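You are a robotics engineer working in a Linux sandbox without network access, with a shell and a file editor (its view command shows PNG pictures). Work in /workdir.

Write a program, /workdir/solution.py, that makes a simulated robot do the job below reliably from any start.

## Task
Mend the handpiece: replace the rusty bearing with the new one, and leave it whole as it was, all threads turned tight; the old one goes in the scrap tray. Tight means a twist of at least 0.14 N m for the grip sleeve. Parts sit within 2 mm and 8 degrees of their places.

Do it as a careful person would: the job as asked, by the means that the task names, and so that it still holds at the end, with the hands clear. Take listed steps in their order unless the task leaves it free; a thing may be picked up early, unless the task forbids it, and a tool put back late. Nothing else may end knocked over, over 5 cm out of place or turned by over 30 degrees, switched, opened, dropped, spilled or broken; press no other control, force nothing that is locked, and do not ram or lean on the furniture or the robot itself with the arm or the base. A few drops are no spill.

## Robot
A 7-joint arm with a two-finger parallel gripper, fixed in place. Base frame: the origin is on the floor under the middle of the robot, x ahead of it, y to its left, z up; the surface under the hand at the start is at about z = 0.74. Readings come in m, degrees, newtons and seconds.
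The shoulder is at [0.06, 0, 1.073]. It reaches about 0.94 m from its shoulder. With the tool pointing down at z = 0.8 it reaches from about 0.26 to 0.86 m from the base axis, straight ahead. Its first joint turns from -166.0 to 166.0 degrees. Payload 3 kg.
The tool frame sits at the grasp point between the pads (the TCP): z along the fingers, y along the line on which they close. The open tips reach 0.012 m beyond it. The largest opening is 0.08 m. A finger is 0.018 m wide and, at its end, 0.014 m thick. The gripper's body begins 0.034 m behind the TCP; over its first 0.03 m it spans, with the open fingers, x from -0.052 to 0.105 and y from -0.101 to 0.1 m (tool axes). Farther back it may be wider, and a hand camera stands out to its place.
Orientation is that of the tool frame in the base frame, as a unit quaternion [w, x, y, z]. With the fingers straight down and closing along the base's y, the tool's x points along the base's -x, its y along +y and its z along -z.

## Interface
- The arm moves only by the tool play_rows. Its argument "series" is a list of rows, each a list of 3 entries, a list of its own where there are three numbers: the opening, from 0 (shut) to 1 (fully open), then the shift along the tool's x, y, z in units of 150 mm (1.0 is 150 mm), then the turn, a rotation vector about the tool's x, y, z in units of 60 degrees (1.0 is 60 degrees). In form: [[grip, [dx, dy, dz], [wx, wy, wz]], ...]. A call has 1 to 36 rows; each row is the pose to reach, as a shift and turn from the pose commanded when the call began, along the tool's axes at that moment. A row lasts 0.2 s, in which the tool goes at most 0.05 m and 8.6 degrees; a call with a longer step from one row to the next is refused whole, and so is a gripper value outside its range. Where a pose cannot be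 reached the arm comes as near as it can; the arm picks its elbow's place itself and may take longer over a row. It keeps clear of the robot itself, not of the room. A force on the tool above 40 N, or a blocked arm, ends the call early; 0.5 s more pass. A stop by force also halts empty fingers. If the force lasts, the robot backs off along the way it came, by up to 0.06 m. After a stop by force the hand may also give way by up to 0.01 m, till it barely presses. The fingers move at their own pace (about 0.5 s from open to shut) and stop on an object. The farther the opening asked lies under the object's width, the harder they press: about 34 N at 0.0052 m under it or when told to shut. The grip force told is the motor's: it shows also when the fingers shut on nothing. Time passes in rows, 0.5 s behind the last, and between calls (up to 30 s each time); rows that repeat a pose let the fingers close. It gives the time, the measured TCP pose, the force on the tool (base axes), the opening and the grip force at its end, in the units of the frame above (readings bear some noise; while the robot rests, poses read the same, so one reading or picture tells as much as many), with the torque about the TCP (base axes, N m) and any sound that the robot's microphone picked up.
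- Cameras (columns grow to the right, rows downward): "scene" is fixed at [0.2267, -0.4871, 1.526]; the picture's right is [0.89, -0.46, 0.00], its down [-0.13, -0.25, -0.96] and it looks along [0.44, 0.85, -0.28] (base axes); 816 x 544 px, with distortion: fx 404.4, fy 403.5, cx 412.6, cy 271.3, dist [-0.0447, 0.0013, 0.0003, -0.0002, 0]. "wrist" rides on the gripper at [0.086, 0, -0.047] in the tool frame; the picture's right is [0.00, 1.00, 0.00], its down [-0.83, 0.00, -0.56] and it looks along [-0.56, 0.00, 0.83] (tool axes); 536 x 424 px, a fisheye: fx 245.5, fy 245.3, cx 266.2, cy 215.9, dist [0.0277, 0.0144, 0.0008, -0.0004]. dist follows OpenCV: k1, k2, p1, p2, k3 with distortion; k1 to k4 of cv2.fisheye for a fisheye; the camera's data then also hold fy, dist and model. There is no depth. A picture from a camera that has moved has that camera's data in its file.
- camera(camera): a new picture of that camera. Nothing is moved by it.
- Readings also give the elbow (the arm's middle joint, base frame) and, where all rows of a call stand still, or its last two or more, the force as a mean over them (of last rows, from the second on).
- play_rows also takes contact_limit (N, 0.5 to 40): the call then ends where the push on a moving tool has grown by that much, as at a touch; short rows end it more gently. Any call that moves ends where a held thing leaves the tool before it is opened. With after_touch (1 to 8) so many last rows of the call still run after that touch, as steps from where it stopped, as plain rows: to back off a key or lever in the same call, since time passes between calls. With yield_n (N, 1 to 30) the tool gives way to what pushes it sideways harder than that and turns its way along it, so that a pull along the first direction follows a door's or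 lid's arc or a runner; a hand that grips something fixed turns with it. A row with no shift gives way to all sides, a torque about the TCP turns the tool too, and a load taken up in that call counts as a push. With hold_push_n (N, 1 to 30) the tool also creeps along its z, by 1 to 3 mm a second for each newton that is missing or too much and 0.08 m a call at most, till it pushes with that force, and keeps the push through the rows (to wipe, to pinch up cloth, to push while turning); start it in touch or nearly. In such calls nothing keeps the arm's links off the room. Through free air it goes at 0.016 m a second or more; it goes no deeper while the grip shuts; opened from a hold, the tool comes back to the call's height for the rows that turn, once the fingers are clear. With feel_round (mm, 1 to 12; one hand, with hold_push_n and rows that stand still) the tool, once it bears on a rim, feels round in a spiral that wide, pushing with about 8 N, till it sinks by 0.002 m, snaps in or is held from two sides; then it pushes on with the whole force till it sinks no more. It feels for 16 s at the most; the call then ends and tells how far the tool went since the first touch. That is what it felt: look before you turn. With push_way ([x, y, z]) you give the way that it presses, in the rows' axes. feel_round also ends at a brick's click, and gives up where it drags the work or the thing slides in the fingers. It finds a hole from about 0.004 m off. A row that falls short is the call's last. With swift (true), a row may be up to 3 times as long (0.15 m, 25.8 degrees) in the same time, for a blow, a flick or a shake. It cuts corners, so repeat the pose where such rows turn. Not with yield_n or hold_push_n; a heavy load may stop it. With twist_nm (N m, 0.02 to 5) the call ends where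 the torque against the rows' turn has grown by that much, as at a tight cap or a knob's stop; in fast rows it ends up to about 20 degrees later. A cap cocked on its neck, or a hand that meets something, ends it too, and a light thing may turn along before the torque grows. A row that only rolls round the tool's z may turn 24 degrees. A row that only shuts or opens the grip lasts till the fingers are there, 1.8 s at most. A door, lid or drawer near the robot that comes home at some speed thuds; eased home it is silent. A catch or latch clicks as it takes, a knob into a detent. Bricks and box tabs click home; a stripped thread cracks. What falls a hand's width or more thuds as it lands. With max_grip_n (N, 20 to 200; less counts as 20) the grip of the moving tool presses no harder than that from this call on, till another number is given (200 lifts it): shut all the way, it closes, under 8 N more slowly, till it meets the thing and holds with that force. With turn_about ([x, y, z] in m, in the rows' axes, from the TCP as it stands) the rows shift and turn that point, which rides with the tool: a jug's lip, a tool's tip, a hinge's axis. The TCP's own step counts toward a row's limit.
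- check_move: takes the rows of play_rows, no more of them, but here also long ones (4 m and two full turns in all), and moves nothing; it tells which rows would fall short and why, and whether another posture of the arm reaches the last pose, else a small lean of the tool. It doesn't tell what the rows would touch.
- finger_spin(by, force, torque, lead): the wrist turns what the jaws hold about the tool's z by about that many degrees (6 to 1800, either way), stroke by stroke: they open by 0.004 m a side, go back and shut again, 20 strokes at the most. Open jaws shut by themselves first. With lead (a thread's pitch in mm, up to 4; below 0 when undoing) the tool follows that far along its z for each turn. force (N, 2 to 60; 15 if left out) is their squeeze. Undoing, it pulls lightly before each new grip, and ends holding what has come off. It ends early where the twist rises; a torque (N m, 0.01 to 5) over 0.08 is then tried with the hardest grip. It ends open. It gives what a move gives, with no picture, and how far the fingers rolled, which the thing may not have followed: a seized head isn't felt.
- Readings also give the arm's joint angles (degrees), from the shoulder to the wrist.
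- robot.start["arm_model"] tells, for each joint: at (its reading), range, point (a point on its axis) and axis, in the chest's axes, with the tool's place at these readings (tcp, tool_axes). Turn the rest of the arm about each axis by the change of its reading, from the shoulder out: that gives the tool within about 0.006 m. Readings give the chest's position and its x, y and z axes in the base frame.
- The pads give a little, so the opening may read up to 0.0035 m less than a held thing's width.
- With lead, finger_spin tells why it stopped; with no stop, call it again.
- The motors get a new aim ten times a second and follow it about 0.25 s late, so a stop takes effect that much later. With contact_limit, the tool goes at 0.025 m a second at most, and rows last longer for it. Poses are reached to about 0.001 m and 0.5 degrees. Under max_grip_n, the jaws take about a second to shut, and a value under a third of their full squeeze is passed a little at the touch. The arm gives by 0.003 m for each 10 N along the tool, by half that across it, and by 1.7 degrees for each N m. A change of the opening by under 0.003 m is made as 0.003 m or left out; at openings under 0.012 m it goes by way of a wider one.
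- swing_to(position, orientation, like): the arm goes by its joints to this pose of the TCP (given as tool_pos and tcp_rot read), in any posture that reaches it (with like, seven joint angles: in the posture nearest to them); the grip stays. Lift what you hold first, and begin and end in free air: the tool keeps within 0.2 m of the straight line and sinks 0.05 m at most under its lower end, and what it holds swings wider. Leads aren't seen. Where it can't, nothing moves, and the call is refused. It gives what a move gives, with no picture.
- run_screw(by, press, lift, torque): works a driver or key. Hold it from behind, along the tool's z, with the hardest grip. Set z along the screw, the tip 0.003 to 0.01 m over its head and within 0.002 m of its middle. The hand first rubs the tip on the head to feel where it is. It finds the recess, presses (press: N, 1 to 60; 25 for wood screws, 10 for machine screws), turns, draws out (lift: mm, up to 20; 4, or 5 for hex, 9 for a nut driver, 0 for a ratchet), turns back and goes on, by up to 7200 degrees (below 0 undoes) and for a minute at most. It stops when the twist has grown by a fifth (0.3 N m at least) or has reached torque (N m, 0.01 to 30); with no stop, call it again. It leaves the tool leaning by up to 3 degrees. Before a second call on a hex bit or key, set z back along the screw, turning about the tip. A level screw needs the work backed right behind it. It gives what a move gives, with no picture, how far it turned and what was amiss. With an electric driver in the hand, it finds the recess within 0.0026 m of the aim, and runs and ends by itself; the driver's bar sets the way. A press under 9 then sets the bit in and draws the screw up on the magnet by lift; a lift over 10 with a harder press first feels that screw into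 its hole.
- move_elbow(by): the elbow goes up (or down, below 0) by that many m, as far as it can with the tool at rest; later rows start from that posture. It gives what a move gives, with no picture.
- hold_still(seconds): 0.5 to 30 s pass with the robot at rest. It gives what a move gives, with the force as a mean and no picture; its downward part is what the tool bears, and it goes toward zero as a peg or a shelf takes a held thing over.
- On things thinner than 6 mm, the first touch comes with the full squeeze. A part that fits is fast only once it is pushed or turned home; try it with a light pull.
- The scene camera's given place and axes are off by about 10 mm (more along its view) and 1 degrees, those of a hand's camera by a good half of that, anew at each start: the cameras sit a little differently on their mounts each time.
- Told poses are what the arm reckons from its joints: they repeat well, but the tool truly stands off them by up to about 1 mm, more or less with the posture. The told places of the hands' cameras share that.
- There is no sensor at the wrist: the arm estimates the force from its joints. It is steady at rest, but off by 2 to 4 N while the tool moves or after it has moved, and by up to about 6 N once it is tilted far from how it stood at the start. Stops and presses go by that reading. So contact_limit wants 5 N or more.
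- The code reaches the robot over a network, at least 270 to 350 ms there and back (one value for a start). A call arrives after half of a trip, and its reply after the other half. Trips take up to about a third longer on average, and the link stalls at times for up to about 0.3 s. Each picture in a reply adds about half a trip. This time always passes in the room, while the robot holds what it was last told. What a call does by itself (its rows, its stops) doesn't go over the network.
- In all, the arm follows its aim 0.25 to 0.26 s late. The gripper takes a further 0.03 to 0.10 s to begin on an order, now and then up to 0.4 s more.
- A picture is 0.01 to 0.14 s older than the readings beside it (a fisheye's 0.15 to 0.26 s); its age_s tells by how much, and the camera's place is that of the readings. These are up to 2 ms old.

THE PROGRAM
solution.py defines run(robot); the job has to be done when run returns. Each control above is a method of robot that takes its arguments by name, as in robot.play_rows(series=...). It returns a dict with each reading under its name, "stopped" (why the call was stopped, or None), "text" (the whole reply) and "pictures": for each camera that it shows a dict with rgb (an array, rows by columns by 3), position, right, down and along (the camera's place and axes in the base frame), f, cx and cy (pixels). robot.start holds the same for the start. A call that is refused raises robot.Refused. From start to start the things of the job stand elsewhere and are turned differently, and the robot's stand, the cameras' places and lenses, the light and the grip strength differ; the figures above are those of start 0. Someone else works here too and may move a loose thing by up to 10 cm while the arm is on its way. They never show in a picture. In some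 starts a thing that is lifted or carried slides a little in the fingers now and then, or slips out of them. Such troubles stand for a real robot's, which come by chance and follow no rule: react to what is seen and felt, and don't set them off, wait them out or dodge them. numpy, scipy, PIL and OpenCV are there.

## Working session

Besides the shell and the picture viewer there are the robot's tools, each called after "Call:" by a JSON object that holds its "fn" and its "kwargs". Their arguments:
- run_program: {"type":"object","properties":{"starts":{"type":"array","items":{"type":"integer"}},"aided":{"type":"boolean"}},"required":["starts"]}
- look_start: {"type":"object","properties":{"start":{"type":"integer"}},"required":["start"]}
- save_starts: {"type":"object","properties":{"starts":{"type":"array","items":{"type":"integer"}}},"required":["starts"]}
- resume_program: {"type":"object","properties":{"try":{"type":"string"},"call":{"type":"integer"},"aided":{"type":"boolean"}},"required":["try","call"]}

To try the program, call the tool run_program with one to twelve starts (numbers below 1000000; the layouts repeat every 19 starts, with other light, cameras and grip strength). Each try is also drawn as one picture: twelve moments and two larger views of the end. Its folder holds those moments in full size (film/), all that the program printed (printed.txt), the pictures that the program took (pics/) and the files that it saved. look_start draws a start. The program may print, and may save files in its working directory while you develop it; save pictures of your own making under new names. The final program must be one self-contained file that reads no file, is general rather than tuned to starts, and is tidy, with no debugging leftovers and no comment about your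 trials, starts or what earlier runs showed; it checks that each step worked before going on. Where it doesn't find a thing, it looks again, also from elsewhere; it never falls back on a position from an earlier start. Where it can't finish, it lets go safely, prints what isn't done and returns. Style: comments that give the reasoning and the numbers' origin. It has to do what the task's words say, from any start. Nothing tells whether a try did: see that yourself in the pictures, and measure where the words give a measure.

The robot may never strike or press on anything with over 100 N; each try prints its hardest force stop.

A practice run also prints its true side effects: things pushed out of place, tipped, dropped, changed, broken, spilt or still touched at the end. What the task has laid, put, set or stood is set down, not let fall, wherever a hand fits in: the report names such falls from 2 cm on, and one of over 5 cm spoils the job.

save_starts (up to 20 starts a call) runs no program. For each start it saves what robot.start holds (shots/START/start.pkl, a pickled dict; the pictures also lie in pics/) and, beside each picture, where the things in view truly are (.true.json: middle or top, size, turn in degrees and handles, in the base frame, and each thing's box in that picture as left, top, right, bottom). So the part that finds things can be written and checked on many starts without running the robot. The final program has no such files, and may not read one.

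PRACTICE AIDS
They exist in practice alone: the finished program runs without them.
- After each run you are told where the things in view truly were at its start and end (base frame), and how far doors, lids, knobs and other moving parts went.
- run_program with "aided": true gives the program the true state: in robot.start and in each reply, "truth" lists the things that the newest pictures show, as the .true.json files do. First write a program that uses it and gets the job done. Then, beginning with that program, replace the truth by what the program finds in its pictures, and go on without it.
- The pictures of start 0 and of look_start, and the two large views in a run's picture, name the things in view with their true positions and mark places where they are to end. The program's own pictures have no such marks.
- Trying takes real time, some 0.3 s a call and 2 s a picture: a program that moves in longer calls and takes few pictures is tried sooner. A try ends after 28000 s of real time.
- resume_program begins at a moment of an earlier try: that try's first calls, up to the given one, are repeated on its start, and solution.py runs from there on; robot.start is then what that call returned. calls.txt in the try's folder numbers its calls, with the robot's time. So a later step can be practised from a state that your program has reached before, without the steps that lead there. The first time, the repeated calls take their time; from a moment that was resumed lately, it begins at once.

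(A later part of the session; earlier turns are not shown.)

```bash
cd /workdir; sed -n 420,740p src/p4_job.py
```

```text
                arm.to_height(BENCH + 0.05, step=0.008)
                self.travel(centre, arm.yaw, SCOOP_LEAN + tilt)
                return
            # What stands on its head or on its edge is tipped over.
            self.seize(part, centre, axis, (18,), (0, 180))
            self.lay_aside(part, spot, facing, TIP_LEAN)
        raise Setback("it does not lie as it was laid")


class Repair(Salvage):
    """The steps of the job. Each is checked, and tried again from what is then seen."""

    screwed = True      # the sleeve is on its thread

    def bring(self, part, goals):
        """Move a part to the first of the goals, until it is found at one of them."""
        setbacks = 0
        while self.where[part] not in goals:
            try:
                if self.where[part] != "hand":
                    self.take(part)
                elif goals[0] == "home":
                    self.fit(part)
                elif part is OLD_BEARING:
                    self.scrap(part)
                else:
                    self.park(part)
            except Setback as setback:
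                print(f"{part.name}: {setback}")
                setbacks += 1
                if setbacks == 6:
                    raise Setback(f"the {part.name} could not be moved") from None
                if self.where[part] != "hand" or not self.arm.load:
                    self.let_go()
                    self.where[part] = self.whereabouts(part)

    def let_go(self):
        """Lay down what is held, and open the fingers."""
        arm = self.arm
        if arm.load:
            part = next(part for part in self.where if part.name == arm.load.name)
            spot = self.free_spot(part)
            self.lay_aside(part, spot, *self.stance(part, spot + 0.03 * UP, (np.clip(arm.lean, -30, 12),))[1:])
        arm.go(opening=max(arm.opening, OLD_BEARING.opening))

    def whereabouts(self, part):
        self.where[part] = "astray"
        self.over_home(part, (0,))
        if self.is_home(part, self.look()):
            return "home"
        return "seat" if self.is_seated(part, self.approach(part, LEANS)[0]) else "astray"

    def shared_lean(self, part):
        """A part stays upright only if it is set down with the lean with which it was picked up."""
        if part is OLD_BEARING:
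            return 0
        ends = at(self.home, HOMES[part] + part.hang), self.seat(part) + part.hang * UP
        return min(LEANS, key=lambda lean: sum(self.stance(part, end, (lean,))[0] for end in ends))

    def close_on(self, part, point):
        """Come down around a part that stands at a point, and grip it."""
        arm = self.arm
        if not arm.go(point, step=0.005, touch=TOUCH + 2) and not arm.go(point, step=0.003, touch=TOUCH + 2):
            raise Setback(f"the fingers met something beside the {part.name}")
        arm.grip(part)
        self.hold(part, at(point, arm.position[2] - part.hang))

    def take(self, part):
        {"home": self.take_off, "seat": self.pick_up, "astray": self.rescue,
         "aside": self.retrieve}[self.where[part]](part)

    def take_off(self, part):
        """Take a part off the handpiece."""
        arm, grip, lean = self.arm, at(self.home, HOMES[part] + part.hang), self.shared_lean(part)
        self.over_home(part, (0,) if part is SLEEVE and self.screwed else (lean,))
        view = self.look()
        if part is POLISHER:
            grip[2] -= min(0, head_sag(view, at(self.home, POLISHER_TOP)))
        elif part is SLEEVE and self.screwed:
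            self.unscrew()
        elif not self.is_home(part, view):
            raise Setback("it is not on the handpiece")
        if arm.load and abs(lean) > 1:
            # The sleeve is unscrewed upright, and then gripped anew with the lean.
            arm.go(grip - 0.004 * UP, step=0.003, touch=TOUCH)
            arm.release(part.opening)
            self.over_home(part, (lean,))
        if not arm.load:
            arm.go(grip + 0.015 * UP, step=0.02)
            self.close_on(part, grip)
        # Straight up and slowly, until the part is off the spindle.
        arm.go(at(self.home, SPINDLE_TOP + part.hang + 0.008), step=0.004 if part is POLISHER else 0.008)

    def unscrew(self):
        """Turn the sleeve back until a light pull lifts it; ends holding it."""
        arm = self.arm
        arm.go(at(self.home, SPINDLE_TOP), step=0.02)
        arm.go(at(self.home, COLLAR_TOP + SLEEVE.hang), step=0.005, touch=TOUCH + 2)
        # One call manages a little less than the three turns.
        for turn in (950, 250, 250, 250, 400, 400, 950):
            arm.spin(by=-turn, force=60, lead=-1000 * THREAD_PITCH)
            if turn < 950 and arm.try_grip(SLEEVE):
                start = arm.position[2]
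                if arm.to_height(start + 0.008, step=0.002, touch=TOUCH + 2) and arm.position[2] > start + 0.006:
                    self.screwed = False
                    self.hold(SLEEVE, at(self.home, arm.position[2] - SLEEVE.hang))
                    return
                arm.release(SLEEVE.opening)
            arm.go(at(self.home, HOMES[SLEEVE] + SLEEVE.hang), opening=SLEEVE.opening, step=0.005, touch=TOUCH + 2)
        raise Setback("it did not come off its thread")

    def pick_up(self, part):
        """Take a part from its seat."""
        arm, name = self.arm, SEATS[part][0]
        if not any(self.is_seated(part, view) for view in self.approach(part, (self.shared_lean(part),))):
            raise Setback(f"it is not on the {name}")
        foot = self.seat(part)
        self.close_on(part, foot + part.hang * UP)
        arm.to_height(foot[2] + part.hang + 0.012, step=0.003)
        # A part that jams takes the light plate along; then it is set back and gripped anew.
        if not self.track(name, self.look()) and not self.recognise(name, self.look()):
            arm.to_height(foot[2] + part.hang - 0.002, step=0.003, touch=TOUCH)
            arm.release(part.opening)
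            raise Setback(f"the {name} came along")
        arm.to_height(foot[2] + part.hang + HOVER, step=0.008)

    def hang(self, part, view):
        """How far below the TCP the held part now ends; it may have slid in the fingers."""
        foot = view.tcp + self.offset * heading(view.yaw) - self.drop * UP
        if part is NEW_BEARING or self.arm.lean > STEEP:
            return self.drop
        if part is POLISHER:
            return self.drop + head_sag(view, foot + POLISHER_LENGTH * UP)
        return self.drop + sleeve_sag(view, foot)

    def measure_tip(self, *views):
        """The polisher can hang crooked by a few degrees, which is millimetres at its tip. Its
        shank is faint against some backgrounds, so only what two pictures agree on is believed."""
        tips = [np.zeros(3)]
        for view in views:
            head = view.tcp + self.offset * heading(view.yaw)
            head[2] += POLISHER.hang - self.hang(POLISHER, view)
            tips.append(turned(shank_tip(view, head), -view.yaw))
        self.tip = np.median(tips, axis=0)

    def look_from_above(self):
        self.arm.to_height(max(self.arm.aim[2], TRAVEL), step=0.025)
        return self.look()

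    def insert(self, part, foot, mouth, hang, force=TOUCH):
        """Lower the held part until its lower end, which enters at the height of the mouth, is at
        the foot. Where it is blocked, it is tried again a little aside."""
        arm = self.arm
        # How well its height is known; a bearing's slide in the fingers is not measured.
        play = {POLISHER: 0.004, SLEEVE: 0.006}.get(part, 0.010)
        level = mouth + hang + play
        for probe in PROBES:
            axis = foot + turned([probe[0] / 1000 - self.offset, probe[1] / 1000, 0], arm.yaw)
            entry = axis - turned(self.tip, arm.yaw)
            arm.go(at(entry, level), step=0.01)
            # The polisher's tip goes in first; then the hand comes over it and so sets it upright.
            if part is POLISHER and not arm.go(at(entry, mouth + hang - 0.005), step=0.002, touch=TOUCH + 2):
                arm.to_height(level, step=0.005)
                continue
            # A touch may be no more than a chamfer that guides the part, so it is followed up.
            for _ in range(4):
                before = arm.position[2]
                arm.go(at(axis, foot[2] + hang - 0.007), step=0.004, touch=force)
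                short = arm.position[2] - foot[2] - hang
                if short < -0.005:
                    arm.to_height(mouth + hang + play, step=0.005)
                    raise Setback("there was nothing under it")
                if short < play:
                    return
                if before - arm.position[2] < 0.001:
                    break
            level = mouth + hang + play if part is POLISHER else arm.position[2] + 0.004
            arm.to_height(level, step=0.005)
        arm.to_height(mouth + hang + play, step=0.005)
        raise Setback("it would not go into its place")

    def park(self, part):
        """Stand the held polisher or sleeve on the parts board."""
        arm = self.arm
        before = self.look_from_above()
        after, close = self.approach(part, (arm.lean,))
        if part is POLISHER:
            self.measure_tip(before, after)
        foot = self.seat(part)
        self.insert(part, foot, BLOCK_TOP if part is POLISHER else PEG_TOP, self.hang(part, close))
        arm.release(part.opening)
        arm.to_height(foot[2] + part.hang + HOVER + 0.02, step=0.015)
        view = self.look()
        self.track("board", view)
        if not self.is_seated(part, view):
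            raise Setback("it did not stay on the board")
        self.where[part] = "seat"

    def scrap(self, part):
        """Lay the held bearing on the tray's floor. It need not stay level."""
        arm = self.arm
        self.approach(part, LEANS)
        foot = self.seat(part)
        arm.go(foot + 0.025 * UP, step=0.02)
        arm.go(foot + (FINGERTIP - 0.006) * UP, step=0.003, touch=TOUCH)
        # Just off the floor, or the opening fingers would drag the tray along.
        arm.to_height(arm.position[2] + 0.0015)
        arm.release(part.opening)
        # So light a part can cling to a pad; then the fingers close on it again.
        arm.to_height(arm.aim[2] + 0.02, step=0.01)
        if arm.try_grip(part):
            raise Setback("it clung to a finger")
        if not self.is_seated(part, self.look_from_above()):
            raise Setback("it did not stay in the tray")
        self.where[part] = "seat"

    def fit(self, part):
        """Put the held part on the handpiece."""
        arm, foot = self.arm, at(self.home, HOMES[part])
        before = self.look_from_above() if part is POLISHER else None
        self.over_home(part, (arm.lean,))
        after = self.look()
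        if part is POLISHER and arm.lean < STEEP:
            self.measure_tip(before, after)
        hang = self.hang(part, after)
        # The polisher has to pass the chuck's catch, which takes up to 20 N.
        self.insert(part, foot, SPINDLE_TOP, hang, 26 if part is POLISHER else TOUCH)
        arm.release(part.opening)
        self.over_home(part, (0,))
        if not self.is_home(part, self.look()):
            raise Setback("it did not stay on the handpiece")
        self.where[part] = "home"

    def run_down(self):
        """Spin the sleeve down its thread; True once it bears on the collar."""
        arm = self.arm
        self.over_home(SLEEVE, (0,))
        arm.go(at(self.home, SPINDLE_TOP), step=0.02)
        arm.go(at(self.home, HOMES[SLEEVE] + SLEEVE.hang), step=0.005, touch=TOUCH + 2)
        self.screwed = True
        for _ in range(4):
            reason = arm.spin(by=1200, force=30, lead=1000 * THREAD_PITCH, torque=0.22)
            if "twist" in reason and collar_gap(self.look(), self.home) < 0.001:
                return True
            arm.go(at(self.home, COLLAR_TOP + SLEEVE.hang + 0.002), opening=SLEEVE.opening, step=0.005, touch=TOUCH + 2)
        return False

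    def tighten(self):
        """Screw the sleeve tight. If it misses its thread, it is taken off and put on afresh."""
        arm = self.arm
        for tries_left in (2, 1, 0):
            if self.run_down():
                break
            if not tries_left:
                raise Setback("the grip sleeve did not run down its thread")
            self.bring(SLEEVE, ("hand",))
            self.bring(SLEEVE, ("home",))
        # The arm's torque estimate is off by some 0.1 N m. So the sleeve is also turned under the
        # hardest grip until the pads slip on it, which takes about 0.3 N m.
        for _ in range(2):
            arm.go(at(self.home, COLLAR_TOP + SLEEVE.hang + 0.001), self.home[2] + 20, 0, SLEEVE.opening)
            arm.grip(SLEEVE)
            arm.go(yaw=arm.yaw - 40)
            arm.release(SLEEVE.opening)

    def press_polisher(self):
        """See that the polisher's head is as low as it was, and press it down if not."""
        arm = self.arm
        for force in (25, 32, 39, None):
            self.over_home(POLISHER, (0,))
            if head_sag(self.look(), at(self.home, POLISHER_TOP)) > -0.0015:
                return
            if force:
                arm.go(at(self.home, TRAVEL), opening=0)
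                arm.to_height(POLISHER_TOP + FINGERTIP - 0.012, step=0.003, touch=force)
                arm.to_height(TRAVEL)
        raise Setback("the polisher stands too high")

    def steps(self):
        return (("find the handpiece", self.survey),
                ("pull the polisher", lambda: self.bring(POLISHER, ("seat", "aside"))),
                ("take off the grip sleeve", lambda: self.bring(SLEEVE, ("seat", "aside"))),
                ("scrap the rusty bearing", lambda: self.bring(OLD_BEARING, ("seat",))),
                ("fit the new bearing", lambda: self.bring(NEW_BEARING, ("home",))),
                ("put on the grip sleeve", lambda: self.bring(SLEEVE, ("home",))),
                ("tighten the grip sleeve", self.tighten),
                ("put in the polisher", lambda: self.bring(POLISHER, ("home",))),
                ("press the polisher home", self.press_polisher))

    def withdraw(self):
        try:
            self.let_go()
            self.arm.to_height(max(self.arm.aim[2], BENCH + 0.28))
        except (Setback, self.robot.Refused) as reason:
            print(f"The hand could not be withdrawn: {reason}.")


def run(robot):
    repair, undone = Repair(robot), []
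    steps = repair.steps()
    for number, (name, step) in enumerate(steps):
        try:
            step()
        except (Setback, robot.Refused) as reason:
            print(f"Could not {name}: {reason}.")
            # A rusty bearing that is lost need not keep the handpiece in pieces.
            if "scrap" in name and repair.where[OLD_BEARING] == "astray" and not repair.arm.load:
                undone.append(name)
                continue
            undone += [name for name, _ in steps[number:]]
            break
    repair.withdraw()
    print(f"Not done: {'; '.join(undone)}." if undone else "The handpiece is mended.")
```

```bash
cd /workdir; cat src/p3_arm.py; cat dev/x5.py; cat dev/debug.py
```

```text
# ------------------------------------------------------------------------------------------ moving

class Arm:
    """Moves the hand by position and stance. Rows count from the pose last commanded, which the
    robot does not tell, so it is kept here."""

    def __init__(self, robot):
        self.robot = robot
        self.now = robot.start
        self.opening = min(self.now["width"], FULL_OPENING)
        self.load = None
        self.trust_reading()

    @property
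    def position(self):
        return np.array(self.now["tool_pos"], float)

    def trust_reading(self):
        self.aim, self.axes = self.position, quaternion_axes(self.now["tcp_rot"])
        # The yaw is counted on over whole turns, as the last joint is.
        self.yaw = nearest_turn(bearing_of(self.axes[:, 1]) - 90,
                                radial(self.aim) - self.now["joint angles"][6])
        self.lean = np.degrees(np.arctan2(self.axes[:, 2] @ heading(self.yaw), -self.axes[2, 2]))

    def check_load(self):
        if self.load and (self.now["width"] < self.load.width / 2
                          or "left the tool" in (self.now["stopped"] or "")):
            part, self.load = self.load, None
            self.trust_reading()
            raise Setback(f"the {part.name} slipped out of the fingers")

    def go(self, position=None, yaw=None, lean=None, opening=None, step=0.04, touch=None, **options):
        """Go straight, by step a row. With touch (N), a contact ends the move and False comes back."""
        first = np.r_[self.aim, self.yaw, self.lean]
        last = np.r_[self.aim if position is None else position,
                     self.yaw if yaw is None else yaw, self.lean if lean is None else lean]
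        self.opening = self.opening if opening is None else opening
        count = int(max(np.linalg.norm((last - first)[:3]) / step,
                        np.linalg.norm((last - first)[3:]) / 8)) + 1
        way = [*np.linspace(first, last, count + 1)[1:], last]
        if touch:
            options["contact_limit"] = touch
        # A call takes 36 rows, and its turn has to stay under half a circle.
        size = 36 if abs(last[3] - first[3]) < 150 else 18
        while way:
            part, way = way[:size], way[size:]
            begin, end = np.r_[self.aim, self.yaw, self.lean], part[-1]
            self.now = self.robot.play_rows(series=[self.row(pose) for pose in part], **options)
            self.check_load()
            if self.now["stopped"]:
                # The command has stopped on the rows' line, level with the hand.
                line = (end - begin)[:3]
                share = np.clip((self.position - begin[:3]) @ line / (line @ line + 1e-12), 0, 1)
                end = begin + share * (end - begin)
            self.aim, self.yaw, self.lean, self.axes = end[:3], end[3], end[4], tool_axes(*end[3:])
            # The arm gives by 0.3 mm for each newton, and may be pressing with up to the limit.
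            short = np.linalg.norm(self.position - self.aim) > 0.004 + 0.0005 * (touch or 0)
            if short:
                self.trust_reading()
            if self.now["stopped"] and touch:
                return False
            if self.now["stopped"] or short:
                raise Setback(self.now["stopped"] or "the arm fell short of a pose")
        if not touch:
            # The hand lands about 0.3 mm off at random; a lasting offset is slowly taken over.
            self.aim = self.aim + 0.2 * (self.position - self.aim)
        return True

    def row(self, pose):
        turn = Rotation.from_matrix(self.axes.T @ tool_axes(*pose[3:])).as_rotvec(degrees=True)
        shift = (pose[:3] - self.aim) @ self.axes
        return [self.opening / FULL_OPENING, (shift / 0.15).tolist(), (turn / 60).tolist()]

    def to_height(self, z, **options):
        return self.go(at(self.aim, z), **options)

    def try_grip(self, part):
        """Shut the fingers; they open again unless they have closed on that part's width."""
        self.go(opening=0, max_grip_n=200)
        if abs(self.now["width"] - part.width) > 0.0035:
            self.release(part.opening)
        else:
            self.load = part
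        return self.load is part

    def grip(self, part):
        if not self.try_grip(part):
            raise Setback(f"the fingers did not close on the {part.name}")

    def release(self, opening):
        """Open the fingers, after easing any push under which the hand would spring forward."""
        if np.linalg.norm(self.position - self.aim) > 0.0015:
            self.go(self.position)
        self.load = None
        self.go(opening=opening)

    def spin(self, **options):
        """Turn what is between the jaws stroke by stroke; gives the reason why that ended."""
        self.now = self.robot.finger_spin(**options)
        self.trust_reading()
        self.opening = 0 if self.now["gripper_force"] > 5 else self.now["width"]
        return self.now["stopped"] or ""


def wrist_yaw(yaw, point):
    """A yaw, give or take whole turns. The middle of the last joint's range is 45 degrees left of
    the radial; from 164 degrees off that middle on, the elbow has to swing out."""
    return nearest_turn(yaw, radial(point) + 45)


def wrist_reach(position, axes):
    """How far from the shoulder the wrist has to be; the arm is at full stretch at 0.719. The last
    joints' axes cross 0.207 behind the TCP and 0.088 to the shoulder's side (the arm model)."""
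    flange = position - 0.207 * axes[:, 2]
    inward = SHOULDER - flange
    inward -= (inward @ axes[:, 2]) * axes[:, 2]
    return np.linalg.norm(flange + 0.088 * inward / np.linalg.norm(inward) - SHOULDER)


def depth(boxes, axes):
    """How far the lowest corner of some boxes of the hand is under the TCP."""
    return -np.minimum(boxes[:, 0] * axes[2], boxes[:, 1] * axes[2]).sum(axis=1).min()


def clearance(position, axes, opening, obstacles):
    """The least distance of the hand from the obstacles' points, and of its body from the bench."""
    boxes = hand_boxes(opening)
    lowest = position[2] - depth(boxes[4:], axes)
    local = (obstacles - position) @ axes
    outside = np.maximum(boxes[:, None, 0] - local, local - boxes[:, None, 1])
    gaps = np.linalg.norm(np.maximum(outside, 0), axis=2) + np.minimum(outside.max(axis=2), 0)
    return gaps.min(initial=lowest - BENCH)


def post(centre, radius, bottom, top):
    """Points on an upright cylinder."""
    heights = np.linspace(bottom, top, int((top - bottom) / 0.008) + 2)
    return np.vstack([at(centre, 0) + circle(radius, z, 12) for z in heights])



# ---- dev: let chosen carries fail at a random moment
_go=Arm.go; _S={}
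def _dropping_go(self,position=None,yaw=None,lean=None,opening=None,step=0.04,touch=None,**o):
    if not _S:
        rng=_S['rng']=np.random.default_rng(int(abs(self.robot.start['pictures']['wrist']['f'])*1e3)%100000+SEED)
        _S['plan']=PLAN(rng); _S['n']={}; print('plan',_S['plan'])
    f=_sys._getframe(1)
    if self.load and position is not None and f.f_code.co_name=='travel' and distance(self.aim,position)>0.05 and f.f_back.f_code.co_name in('approach','over_home'):
        key=self.load.name[0]+('1' if f.f_back.f_code.co_name=='approach' else '2')
        if key in _S['plan']:
            _S['plan'].remove(key)
            a=np.r_[self.aim,self.yaw,self.lean]; b=np.r_[position,yaw,lean]; n=int(max(distance(a,b)/0.03,abs(a[3]-b[3])/8,abs(a[4]-b[4])/8))+1
            rows=[self.row(p) for p in np.linspace(a,b,n+1)[1:]][:20]; k=_S['rng'].integers(1,max(2,len(rows)-1)); rows=rows[:k+2]
            for r in rows[k:]: r[0]=0.6
            self.now=self.robot.play_rows(series=rows); self.opening=0.048; part,self.load=self.load,None; self.trust_reading()
            raise Setback('TEST DROP')
    return _go(self,position,yaw,lean,opening,step,touch,**o)
Arm.go=_dropping_go
_trace(globals(),'fit_part',lambda r:(round(float(r[0]),2),r[1],'tilt',round(np.degrees(np.arccos(r[2][2]))),'az',round(bearing_of(r[2]))))
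_trace(Salvage,'free_spot')
_seize=Salvage.seize
def _seize2(self,part,*a):
    _log('     truth',[(t['centre'],t['tilt']) for t in getattr(self.robot,'truth',None) or [] if part.name in t['name']]); return _seize(self,part,*a)
Salvage.seize=_seize2
SEED=0
PLAN=lambda rng:[str(rng.choice(['p1','p2'])),str(rng.choice(['g1','g2'])),'r1','n2']


# ---- development logging only
import pickle as _pk, sys as _sys, traceback as _tb
_LOG=open('log.txt','w'); _K=[0]
def _log(*a): print(*a,file=_LOG,flush=True)
def _who():
    f=_sys._getframe(2); n=[]
    while f:
        if f.f_code.co_name not in('<genexpr>','<lambda>','run','_plain_run','go','look','to_height','call','<module>','wrapped') and 'self' in f.f_locals: n.append(f.f_code.co_name)
        f=f.f_back
    return '/'.join(n[::-1][-3:])
class _Robot:
    def __init__(s,r): s.r=r; s.start=r.start; s.Refused=r.Refused; s.job=None
    def __getattr__(s,name):
        def call(**kw):
            out=getattr(s.r,name)(**kw); w=_who()
            if name=='camera':
                s.truth=out.get('truth'); j=s.job; tag='%03d_%s'%(_K[0],w.replace('/','-')); _K[0]+=1
                _pk.dump(dict(pic=out['pictures']['wrist'],reading={k:v for k,v in j.arm.now.items() if k not in('pictures','truth')},truth=out.get('truth'),mount=j.mount,home=j.home,poses=dict(j.poses),card=j.card),open(tag+'.pkl','wb'))
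                _log('   pic',tag,[(t['name'][:6],t.get('centre'),t.get('tilt')) for t in out.get('truth') or [] if j.arm.load and j.arm.load.name in t['name']] or '')
            elif name!='check_move':
                R=quaternion_axes(out['tcp_rot'])
                _log('%6.1f'%out['t'],w,name[:4],np.round(out['tool_pos'],4).tolist(),'y%.0f l%.0f'%(bearing_of(R[:,1])-90,np.degrees(np.arcsin(np.hypot(*R[:2,2])))),'F',out['ft_force'],'T',out['ft_torque'][2],'w',out['width'],out['gripper_force'],'J3 %.0f'%out['joint angles'][2],kw.get('contact_limit',''),(out['stopped'] or '').replace('the force on the tool changed by as much as was asked','touch').replace('stopped in ','')[:60],[x for x in out['text'].split('\n') if x.startswith(('heard','fingers rolled'))] or '')
            return out
        return call
def _trace(owner,name,fmt=lambda r:r):
    f=owner[name] if isinstance(owner,dict) else getattr(owner,name)
    def wrapped(*a,**k):
        r=f(*a,**k)
        with np.printoptions(precision=4,suppress=True): _log('     >',name,[getattr(x,'name',x) for x in a if isinstance(x,(str,Part))],fmt(r))
        return r
    if isinstance(owner,dict): owner[name]=wrapped
    else: setattr(owner,name,wrapped)
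for _n in('head_sag','sleeve_sag','shank_tip','collar_gap','find_card','identify'): _trace(globals(),_n)
for _n in('shared_lean','is_home','is_seated','whereabouts'): _trace(Repair,_n)
_tr=Workplace.track
def _track(self,name,view):
    old=self.poses[name].copy(); r=_tr(self,name,view)
    if not r or distance(old,self.poses[name])>0.0015: _log('     > track',name,r,np.round(old,4),np.round(locate(view,LOOSE[name],old)[0],4),round(locate(view,LOOSE[name],old)[1],2))
    return r
Workplace.track=_track
_st=Workplace.stance
def _stance(self,part,point,leans):
    r=_st(self,part,point,leans)
    if _sys._getframe(1).f_code.co_name!='<genexpr>': _log('     > stance',part.name,np.round(point,4),np.round(r,2))
    return r
Workplace.stance=_stance
_init=Workplace.__init__
def _init2(self,robot): _init(self,robot); robot.job=self
Workplace.__init__=_init2
_plain_run=run
def run(robot):
    r=_Robot(robot)
    try: _plain_run(r)
    except Exception: print(_tb.format_exc()[-1500:])
    _log('mount',np.round(r.job.mount*1e3,1),'home',r.job.home,r.job.poses)
```

```bash
cd /workdir; cat src/p2_vision.py
```

```text
# ------------------------------------------------------------------------------------------ seeing

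# Light and colour cast vary, so all colours are taken relative to the bench's green, (1, 1, 1).
# Then a white plate is about (1.4, 1.3, 1.7), the stand (0.4, 0.6, 1.1), the tray (1.3, 0.2, 0.4),
# the polisher (0.15, 0.7, 0.5) and rust (0.6, 0.3, 0.2). Ratios hold in the hand's shadow, too.
COLOURS = {
    "bench": lambda r, g, b: (abs(r - g) < 0.12 * g) & (abs(b - g) < 0.12 * g),
    "white": lambda r, g, b: ((b > 1.12 * g) & (abs(r - g) < 0.2 * g) & (g > 0.7)
                              | (r > 1.25) & (g > 1.2) & (b > 1.35)),       # overexposed
    "blue": lambda r, g, b: (b > 1.8 * r) & (b > 1.4 * g) & (b > 0.25),
    "red": lambda r, g, b: (r > 2.6 * g) & (b > 1.1 * g) & (r > 0.3),
    "green": lambda r, g, b: (g > 1.9 * r) & (g > 1.05 * b) & (g > 0.12),
    "rust": lambda r, g, b: (r > 1.3 * g) & (b < 1.0 * g) & (r > 0.15),
    "steel": lambda r, g, b: (b > 1.1 * g) & (r > 0.8 * g) & (r < 1.25 * g),
}
# Mixes of the channels in which a thing of that colour is brighter than what lies around it.
SHADES = {"white": (0.25, 0.25, 0.5), "dark": (-0.25, -0.25, -0.5), "green": (-1, 1, 0),
          "blue": (-1, 0, 1), "red": (1, -1, 0)}


def sample(image, pixels):
    flat = np.asarray(pixels, np.float32).reshape(-1, pixels.shape[-2], 2)
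    values = cv2.remap(image, flat, None, cv2.INTER_LINEAR, borderMode=cv2.BORDER_REPLICATE)
    return values.reshape(pixels.shape[:-1] + image.shape[2:])


def contrast(a, b, gain):
    """How unlike two colours are, from 0 to 1. Hue counts most, as shadows only dim."""
    ratio = np.log((a + 0.05) / (b + 0.05))
    light = ratio.mean(axis=-1, keepdims=True)
    return np.tanh(gain * (abs(light[..., 0]) / 0.8 + abs(ratio - light).sum(axis=-1) / 0.5))


def bench_colour(rgb):
    """Under any colour cast the bench is the greenest large surface; it fills a third or more of
    a picture, and its greenness is about 0.13 above that of grey things."""
    pixels = cv2.blur(rgb, (5, 5))[::4, ::4].reshape(-1, 3) + 1
    pixels = pixels[pixels[:, 1] > 30]
    greenness = np.log(pixels) @ [-0.5, 1, -0.5]
    return np.median(pixels[abs(greenness - np.percentile(greenness, 85)) < 0.05], axis=0)


class View:
    """A picture of the wrist camera. The mount is the camera's shift and turn (in radians) from
    the place that the robot tells, in the camera's axes."""

    def __init__(self, reply, reading, mount):
        picture = reply["pictures"]["wrist"]
        told_axes = np.transpose([picture["right"], picture["down"], picture["along"]])
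        self.told = np.array(picture["position"]), Rotation.from_matrix(told_axes).as_matrix()
        self.focal = np.array([picture["f"], picture["fy"]])
        self.centre = np.array([picture["cx"], picture["cy"]])
        self.lens = [*picture["dist"][::-1], 1]
        self.tcp = np.array(reading["tool_pos"])
        self.tool = quaternion_axes(reading["tcp_rot"])
        self.yaw, self.opening = bearing_of(self.tool[:, 1]) - 90, reading["width"]
        self.earlier = None     # a view from the same place, to compare with
        self.remount(mount)
        rgb = np.asarray(picture["rgb"], np.float32)
        self.rgb = rgb / bench_colour(rgb)
        self.smooth = cv2.GaussianBlur(self.rgb, (0, 0), 0.8)

    def remount(self, mount):
        position, axes = self.told
        self.eye = position + axes @ mount[:3]
        self.axes = axes @ Rotation.from_rotvec(mount[3:6]).as_matrix()

    def project(self, points):
        q = (points - self.eye) @ self.axes
        radius = np.hypot(q[..., 0], q[..., 1]) + 1e-12
        angle = np.arctan2(radius, q[..., 2])
        bent = angle * np.polyval(self.lens, angle ** 2)
        return q[..., :2] * (bent / radius)[..., None] * self.focal + self.centre

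    def sees(self, points):
        """Which points lie in the picture's lit circle and not behind the fingers or the palm."""
        pixels = self.project(points)
        size = np.array(self.rgb.shape[1::-1])
        seen = np.all((pixels > 4) & (pixels < size - 5), axis=-1)
        seen &= np.linalg.norm(pixels - self.centre, axis=-1) < 1.1 * self.focal[0]
        eye, way = (self.eye - self.tcp) @ self.tool, (points - self.eye) @ self.tool + 1e-9
        seen &= way[..., 2] > -0.2 * way[..., 0]
        for box in hand_boxes(self.opening)[:4]:
            ends = (box - eye) / way[..., None, :]
            enters, leaves = ends.min(-2).max(-1), ends.max(-2).min(-1)
            seen &= (enters > leaves) | (enters > 1)
        return seen

    def shade(self, name, smooth=False):
        rgb = self.smooth if smooth else self.rgb
        mix = rgb @ np.array(SHADES[name], np.float32)
        # The tray's walls and floor are lit very differently; only their redness is the same.
        return mix / (rgb[..., 0] + 0.3) if name == "red" else mix

    def colours(self, points):
        return sample(self.smooth, self.project(points))

    def shows(self, colour, points):
        """Which of the points have that colour."""
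        return COLOURS[colour](*np.moveaxis(self.colours(points), -1, 0))

    def novelty(self, points):
        """How much the points differ from the earlier view, or else from bare bench."""
        colours = self.colours(points)
        before = self.earlier.colours(points) if self.earlier else np.clip(colours[..., 1:2], 0.6, 1.2)
        return contrast(colours, before, 2) ** 2

    def dark_spot(self, point, radius, rim):
        """By what share a level disc is darker than a circle around it."""
        light = self.shade("white")
        inner = sample(light, self.project(point + circle(radius / 2, 0))).mean()
        return 1 - inner / np.percentile(sample(light, self.project(point + circle(rim, 0))), 25)


def circle(radius, z, count=36):
    return radius * heading(np.arange(count) * 360 / count) + z * UP


def bench_grid(centre, reach, z, pitch):
    steps = np.arange(-reach, reach + pitch / 2, pitch)
    x, y = np.meshgrid(centre[0] + steps, centre[1] + steps)
    return np.stack([x, y, np.full_like(x, z)], axis=-1)


# The outline of a thing's top, in its own axes. If its side has the top's colour, the edge that
# faces the camera is seen at the foot instead. Round things have no half size and no yaw. The
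# tolerance, in pixels, is wider for rounded or slanted walls.
Outline = namedtuple("Outline", "shade points normals foot half tolerance")
# Pixels of a view at which points of an outline were found; usable are all that could be seen.
Edges = namedtuple("Edges", "view points pixels normals usable found")


def box_outline(shade, half, z, corner, foot=None, tolerance=1):
    points, normals = [], []
    for axis, sign in ((0, 1), (0, -1), (1, 1), (1, -1)):
        normal, along, length = sign * np.eye(3)[axis], np.eye(3)[1 - axis], half[1 - axis]
        for t in np.linspace(corner - length, length - corner, int(length / 0.002)):
            points.append(half[axis] * normal + t * along + z * UP)
            normals.append(normal)
    return Outline(shade, np.array(points), np.array(normals), foot, half, tolerance)


def round_outline(shade, radius, z, foot=None):
    return Outline(shade, circle(radius, z), circle(1, 0), foot, None, 1)


def head_outline(top):
    return round_outline("green", HEAD_RADIUS, top, foot=top - HEAD_HEIGHT)


STAND = box_outline("blue", (0.036, 0.048), BENCH + 0.007, corner=0.010, tolerance=1.5)
LOOSE = {"board": box_outline("white", (0.055, 0.028), PLATE_TOP, corner=0.004),
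         "holder": box_outline("white", (0.048, 0.028), PLATE_TOP, corner=0.004),
         "tray": box_outline("red", (0.0545, 0.039), TRAY_RIM, corner=0.010, foot=TRAY_FLOOR,
                             tolerance=2.5)}


def silhouette(view, outline, pose):
    """The outline as this view has it: its points, their pixels and the normals in the picture."""
    points, normals = outline.points.copy(), turned(outline.normals, pose[2])
    if outline.foot is not None:
        points[np.sum(normals * (view.eye - placed(points, pose)), axis=1) > 0, 2] = outline.foot
    world = placed(points, pose)
    pixels = view.project(world)
    along = view.project(world + 1e-4 * np.cross(UP, normals)) - pixels
    across = along[:, ::-1] * [-1, 1] / np.linalg.norm(along, axis=1, keepdims=True)
    outward = np.sum(across * (view.project(world + 1e-4 * normals) - pixels), axis=1)
    return points, pixels, across * np.sign(outward)[:, None]


def find_edges(view, outline, pose, slack=0):
    """Find an outline's edges to a fraction of a pixel. It may lie up to slack pixels off."""
    points, pixels, normals = silhouette(view, outline, pose)
    usable = view.sees(placed(points, pose))
    if slack:
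        smooth = view.shade(outline.shade, smooth=True)
        shifts = np.mgrid[-slack:slack + 1, -slack:slack + 1].reshape(2, -1).T[:, None]
        fall = (sample(smooth, pixels + shifts - 1.5 * normals)
                - sample(smooth, pixels + shifts + 1.5 * normals))
        # Clipped, so that many fair edges count for more than a few glaring ones.
        pixels = pixels + shifts[np.argmax((np.clip(fall, -0.1, 0.2) + 0.05 * fall) @ usable)]
    # The steepest fall of the shade within 2.5 px, by a Gaussian's derivative of 1 px.
    image, offsets = view.shade(outline.shade), np.arange(-22, 23) / 4
    line = pixels[:, None] + offsets[:, None] * normals[:, None]
    along = (normals[:, ::-1] * [-1, 1])[:, None]
    profile = sum(sample(image, line + side * along) for side in (-1, 0, 1)) / 3
    x = np.arange(-12, 13) / 4
    kernel = x * np.exp(-x * x / 2)
    fall = -cv2.filter2D(profile, -1, kernel[None] / kernel[13:].sum())[:, 12:-12]
    peak = np.clip(fall.argmax(axis=1), 1, fall.shape[1] - 2)
    before, top, after = (fall[np.arange(len(peak)), peak + k] for k in (-1, 0, 1))
    found = usable & (top >= before) & (top >= after) & (top > 0.06)
    offset = offsets[12 + peak] + (before - after) / np.minimum(before - 2 * top + after, -1e-9) / 8
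    return Edges(view, points, pixels + np.where(found, offset, 0)[:, None] * normals, normals,
                 usable, found)


def misfit(edges, pose):
    """How far, in pixels, the outline at a pose lies outside the edges that were found."""
    off = edges.view.project(placed(edges.points, pose)) - edges.pixels
    return np.sum(off * edges.normals, axis=1) * edges.found


def support(edges, outline, pose):
    """The share of the outline that is borne out. Ends and sides count apart, as the sides alone
    also fit a thing that was pushed along them."""
    good = edges.found & (abs(misfit(edges, pose)) < outline.tolerance)
    ends = abs(outline.normals[:, 0]) > 0.7
    return min(good[part].sum() / max(edges.usable[part].sum(), part.sum() / 2)
               for part in (ends, ~ends))


def locate(view, outline, pose, slack=3):
    """Fit an outline near a pose; gives the better pose and its support."""
    pose, free = np.array(pose, float), 3 if outline.half else 2
    for play in (slack, 0, 0):
        edges = find_edges(view, outline, pose, play)
        if edges.found.sum() < 10:
            return pose, 0.0
        pose[:free] = least_squares(lambda x: misfit(edges, [*x, pose[2]]), pose[:free],
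                                    loss="soft_l1" if play else "cauchy", f_scale=0.4 * outline.tolerance,
                                    x_scale=[0.001, 0.001, 1][:free]).x
    return pose, support(edges, outline, pose)


def search(view, outline, centre, reach):
    """Rough poses, best first, at which a rectangle of the outline's colour and size stands out."""
    pitch = 0.0025
    grid = bench_grid(centre, reach + 0.06, outline.points[0, 2], pitch)
    seen = view.sees(grid)
    inside = seen & view.shows(outline.shade, grid)
    inside &= np.linalg.norm(grid[..., :2] - SHOULDER[:2], axis=-1) < 0.92    # in the arm's reach
    # The card shows pictures of the stand, but only the real one has the bench around it.
    outside = seen & ~view.shows("bench", grid) if outline is STAND else inside

    def share(mask, kernel):
        total, count = (cv2.filter2D(np.float32(m), -1, np.float32(kernel / kernel.sum()),
                                     borderType=cv2.BORDER_CONSTANT) for m in (mask, seen))
        return total / np.maximum(count, 0.6)

    yaws, scores = np.arange(0, 180, 5), []
    for yaw in yaws:
        local = turned(bench_grid((0, 0), 0.08, 0, pitch), -yaw)
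        out = np.max(abs(local[..., :2]) - outline.half, axis=-1)
        scores.append(share(inside, out < 0) - share(outside, (out > 0.002) & (out < 0.012)))
    best, poses = np.max(scores, axis=0), []
    while best.max() > 0.3 and len(poses) < 5:
        row, column = np.unravel_index(best.argmax(), best.shape)
        point = grid[row, column]
        poses.append(at(point, yaws[np.argmax([score[row, column] for score in scores])]))
        best[np.linalg.norm(grid - point, axis=-1) < 0.045] = 0
    return poses


def identify(view, name, centre, reach):
    """The pose of a loose thing somewhere in reach of a point, or None."""
    # Board and holder differ only by 14 mm in length, so each must fit better than the other.
    rival = {"board": "holder", "holder": "board"}.get(name)
    for rough in search(view, LOOSE[name], centre, reach):
        pose, share = locate(view, LOOSE[name], rough, slack=5)
        if share > 0.6 and (not rival or share > locate(view, LOOSE[rival], pose, 0)[1] + 0.1):
            return pose
    return None


def adjust(sightings, mount, poses, loss):
    """Fit the camera's mount and the things' poses together to edges from several views.
    A sighting is (name, outline, edges)."""
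    names, views = list(poses), {edges.view for _, _, edges in sightings}
    start = np.concatenate([mount, *poses.values()])
    # The task gives the mount to about 6 mm and 0.6 degrees. A round thing keeps its yaw.
    has_yaw = {name for name, outline, _ in sightings if outline.half}
    doubt = np.concatenate([[0.006] * 3, [0.01] * 3,
                            *([0.05, 0.05, 20 if name in has_yaw else 1e-3] for name in names)])

    def residuals(x):
        for view in views:
            view.remount(x[:6])
        pose = dict(zip(names, x[6:].reshape(-1, 3)))
        prior = (x - np.r_[np.zeros(6), start[6:]]) / doubt
        return np.concatenate([misfit(edges, pose[name]) for name, _, edges in sightings] + [prior])

    x = least_squares(residuals, start, loss=loss, f_scale=0.4, x_scale=doubt).x
    residuals(x)
    return x[:6], dict(zip(names, x[6:].reshape(-1, 3)))


def find_card(view, stand):
    """The pose of the middle of the instruction card's lower edge (yaw: into the card), or None.
    That edge is the long line behind the stand at which the bench turns into white."""
    pitch = 0.005
    local = np.stack(np.broadcast_arrays(np.arange(0.04, 0.5, pitch)[:, None],
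                                         np.arange(-0.45, 0.45, pitch), BENCH), axis=-1)
    best, pose = 25, None
    for yaw in stand[2] + np.arange(-30, 31, 2):
        grid = placed(local, at(stand, yaw))
        white, bench = view.shows("white", grid) & view.sees(grid), view.shows("bench", grid)
        edge = ~white[:-20] & white[2:-18] & ~bench[12:-8] & ~bench[20:]
        counts = cv2.boxFilter(np.float32(edge), -1, (round(CARD_WIDTH / pitch), 1),
                               normalize=False, borderType=cv2.BORDER_CONSTANT)
        if counts.max() > best:
            best, row = counts.max(), counts.max(axis=1).argmax()
            pose = at(grid[row + 1, counts[row] == best].mean(axis=0), yaw)
    return pose


def head_sag(view, top):
    """How far the top of the polisher's head is below a point."""
    outline, drops = head_outline(top[2]), np.arange(-0.016, 0.016, 0.0002)
    front = abs(outline.normals @ view.tool[:, 1]) < 0.6      # the rest may be behind the pads
    image = view.shade("green", smooth=True)
    points, _, normals = silhouette(view, outline, at(top, 0))
    pixels = view.project(points + at(top, 0) - drops[:, None, None] * UP)
    fall = sample(image, pixels - normals) - sample(image, pixels + normals)
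    return drops[fall[:, front].mean(axis=1).argmax()]


def sleeve_sag(view, foot):
    """How far the sleeve's lower end is below a point, by the edges that its two rims make."""
    facing = heading(bearing_of(view.eye - foot) + np.arange(-40, 41, 10))
    rims = foot + np.vstack([0.0125 * facing, SLEEVE_LENGTH * UP - 0.0075 * facing])
    drops = np.arange(-0.005, 0.018, 0.0002)
    above, below = (view.colours(rims - (drops + half)[:, None, None] * UP) for half in (-0.0008, 0.0008))
    return drops[np.sqrt(abs(above - below).sum(axis=-1)).mean(axis=1).argmax()]


def shank_tip(view, head):
    """How far the tip of the held polisher lies off the plumb line under the middle of its head."""
    side = view.tool[:, 1]
    ahead, offsets = np.cross(side, UP), np.arange(-0.004, 0.0041, 0.0002)[:, None]

    def rod(tips, first, last):
        """How much the 3 mm shank differs from both its flanks over a stretch of its length."""
        points = head + np.linspace(first, last, 8)[:, None] * (tips - head)[:, None]
        left, right, *inner = (sample(view.rgb, view.project(points + off * side))
                               for off in (-0.0024, 0.0024, -0.001, 0, 0.001))
        return np.mean([np.minimum(abs(c - left).sum(-1), abs(c - right).sum(-1)) for c in inner], (0, 2))

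    plumb = head - (POLISHER_LENGTH - HEAD_HEIGHT / 2) * UP
    tip = plumb + offsets[rod(plumb + offsets * side, 0.55, 0.9).argmax()] * side
    # Seen aslant from above, a tip that swings ahead makes the shank look shorter. Its rounded
    # end alone does so by 0.9 mm.
    tips = tip + offsets * ahead
    tip = tips[(rod(tips, 0.93, 1.0) - rod(tips, 1.04, 1.11)).argmax()] - 0.0009 * ahead
    return tip - plumb


def collar_gap(view, axis):
    """The height of the dark gap between the collar and the sleeve's lower rim."""
    heights = COLLAR_TOP + np.arange(-0.006, 0.016, 0.00025)
    facing = heading(bearing_of(view.eye - axis) + np.arange(-30, 31, 5))
    points = at(axis, 0) + 0.013 * facing + heights[:, None, None] * UP
    light = sample(view.shade("white"), view.project(points)).mean(axis=1)
    return 0.00025 * np.sum(light < 0.55 * np.percentile(light, 70))




def contour(part):
    """Where a part's contour runs, as rows of height, radius and angle round its axis. The sides
    are at 90 and 270 degrees from the point of a rim that is seen farthest along the axis."""
    rows = []
    for piece in part.shape:
        heights, radii = np.transpose(piece)
        for height in np.linspace(heights[0], heights[-1], int(np.ptp(heights) / 0.004) + 2):
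            rows += [(height, np.interp(height, heights, radii), angle) for angle in (90, 270)]
        for end, middle in ((0, 180), (-1, 0)):
            rows += [(*piece[end], middle + angle) for angle in np.linspace(-70, 70, int(radii[end] / 0.0016))]
    return np.array(rows)


def likeness(views, part, poses, floor, gap):
    """How well poses (waist and axis) of a loose part explain the views, judged by the colours a
    gap inside and outside its contour. A resting attitude on the floor is the most likely."""
    centre, axis = poses[:, None, :3], unit(poses[:, None, 3:])
    height, radius, angle = contour(part).T[..., None]
    sin, cos = np.sin(np.radians(angle)), np.cos(np.radians(angle))
    spine, score = centre + (height - waist(part)) * axis, 0
    for view in views:
        sight = unit(view.eye - centre)
        side, facing = unit(np.cross(sight, axis)), np.sum(sight * axis, axis=-1, keepdims=True)
        points = spine + radius * (sin * side + cos * np.cross(side, axis) * np.where(facing < 0, -1, 1))
        normal = unit((abs(facing) + 0.1) * sin * side + cos * np.cross(side, sight))
        inner, outer = points - np.minimum(gap, radius) * normal, points + gap * normal
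        inside = view.colours(inner)
        edge = view.novelty(inner) * (contrast(inside, view.colours(outer), 1.5) + 1 - view.novelty(outer)) / 2
        if part is POLISHER:
            # The faint shank shows as a line that differs from both its flanks.
            line = np.minimum(*(contrast(inside, view.colours(p), 3) for p in (outer, 2 * spine - outer)))
            green = view.shows("green", inner)
            edge = np.where(radius[:, 0] < 0.002, line * ~green, edge * green)
        score += edge.mean(axis=1) / len(views)
    lowest = np.min(spine[..., 2] - radius[:, 0] * np.hypot(axis[..., 0], axis[..., 1]), axis=1)
    odd = abs(np.degrees(np.arccos(axis[..., 2])) - part.tilts).min(axis=1)
    return score - 20 * abs(np.minimum(lowest - floor, 0.002)) - 0.003 * np.minimum(odd, 25)


def fit_part(views, part, near):
    """The (likeness, waist, axis) of a part that lies near a point of a level floor. Of random
    poses, the best are kept and scattered ever more narrowly."""
    views = [view for view in views if view.sees(near + circle(0.02, 0.01)).all()] or views
    random, count = np.random.default_rng(0), 6000
    tilts = np.radians(random.choice(part.tilts, (count, 1)))
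    axes = np.sin(tilts) * heading(random.uniform(0, 360, count)) + np.cos(tilts) * UP
    poses = np.hstack([near + random.uniform([-0.5, -0.5, 0], [0.5, 0.5, 1], (count, 3)) * part.width, axes])
    for spread in (1, 1, 0.7, 0.7, 0.5, 0.3, 0.2, 0.1, 0.05, 0):
        scores = likeness(views, part, poses, near[2], 0.001 + 0.002 * spread)
        best = poses[np.argsort(-scores)[:40]]
        scatter = random.normal(0, [0.002] * 3 + [0.1] * 3, (800, 6))
        poses = np.vstack([best, np.repeat(best, 20, axis=0) + spread * scatter])
    return scores.max(), best[0, :3], unit(best[0, 3:])


def new_spots(views, part, centre, reach):
    """Places where something of a part's colour and size has turned up, the plainest first."""
    pitch = 0.002
    grid = bench_grid(centre, reach, BENCH + 0.012, pitch)
    seen = [view.sees(grid) for view in views]
    votes = sum(s * view.shows(part.colour, grid) * view.novelty(grid) for s, view in zip(seen, views))
    share = np.float32(votes / np.maximum(sum(seen), 3))
    size = part.width / 3 / pitch
    score = cv2.GaussianBlur(share, (0, 0), size) - cv2.GaussianBlur(share, (0, 0), 2 * size)
    spots, least = [], max(score.max() / 3, 0.03)
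    while score.max() > least and len(spots) < 8:
        spots.append(grid[np.unravel_index(score.argmax(), score.shape)])
        score[np.linalg.norm(grid - spots[-1], axis=-1) < 0.025] = 0
    return spots
```

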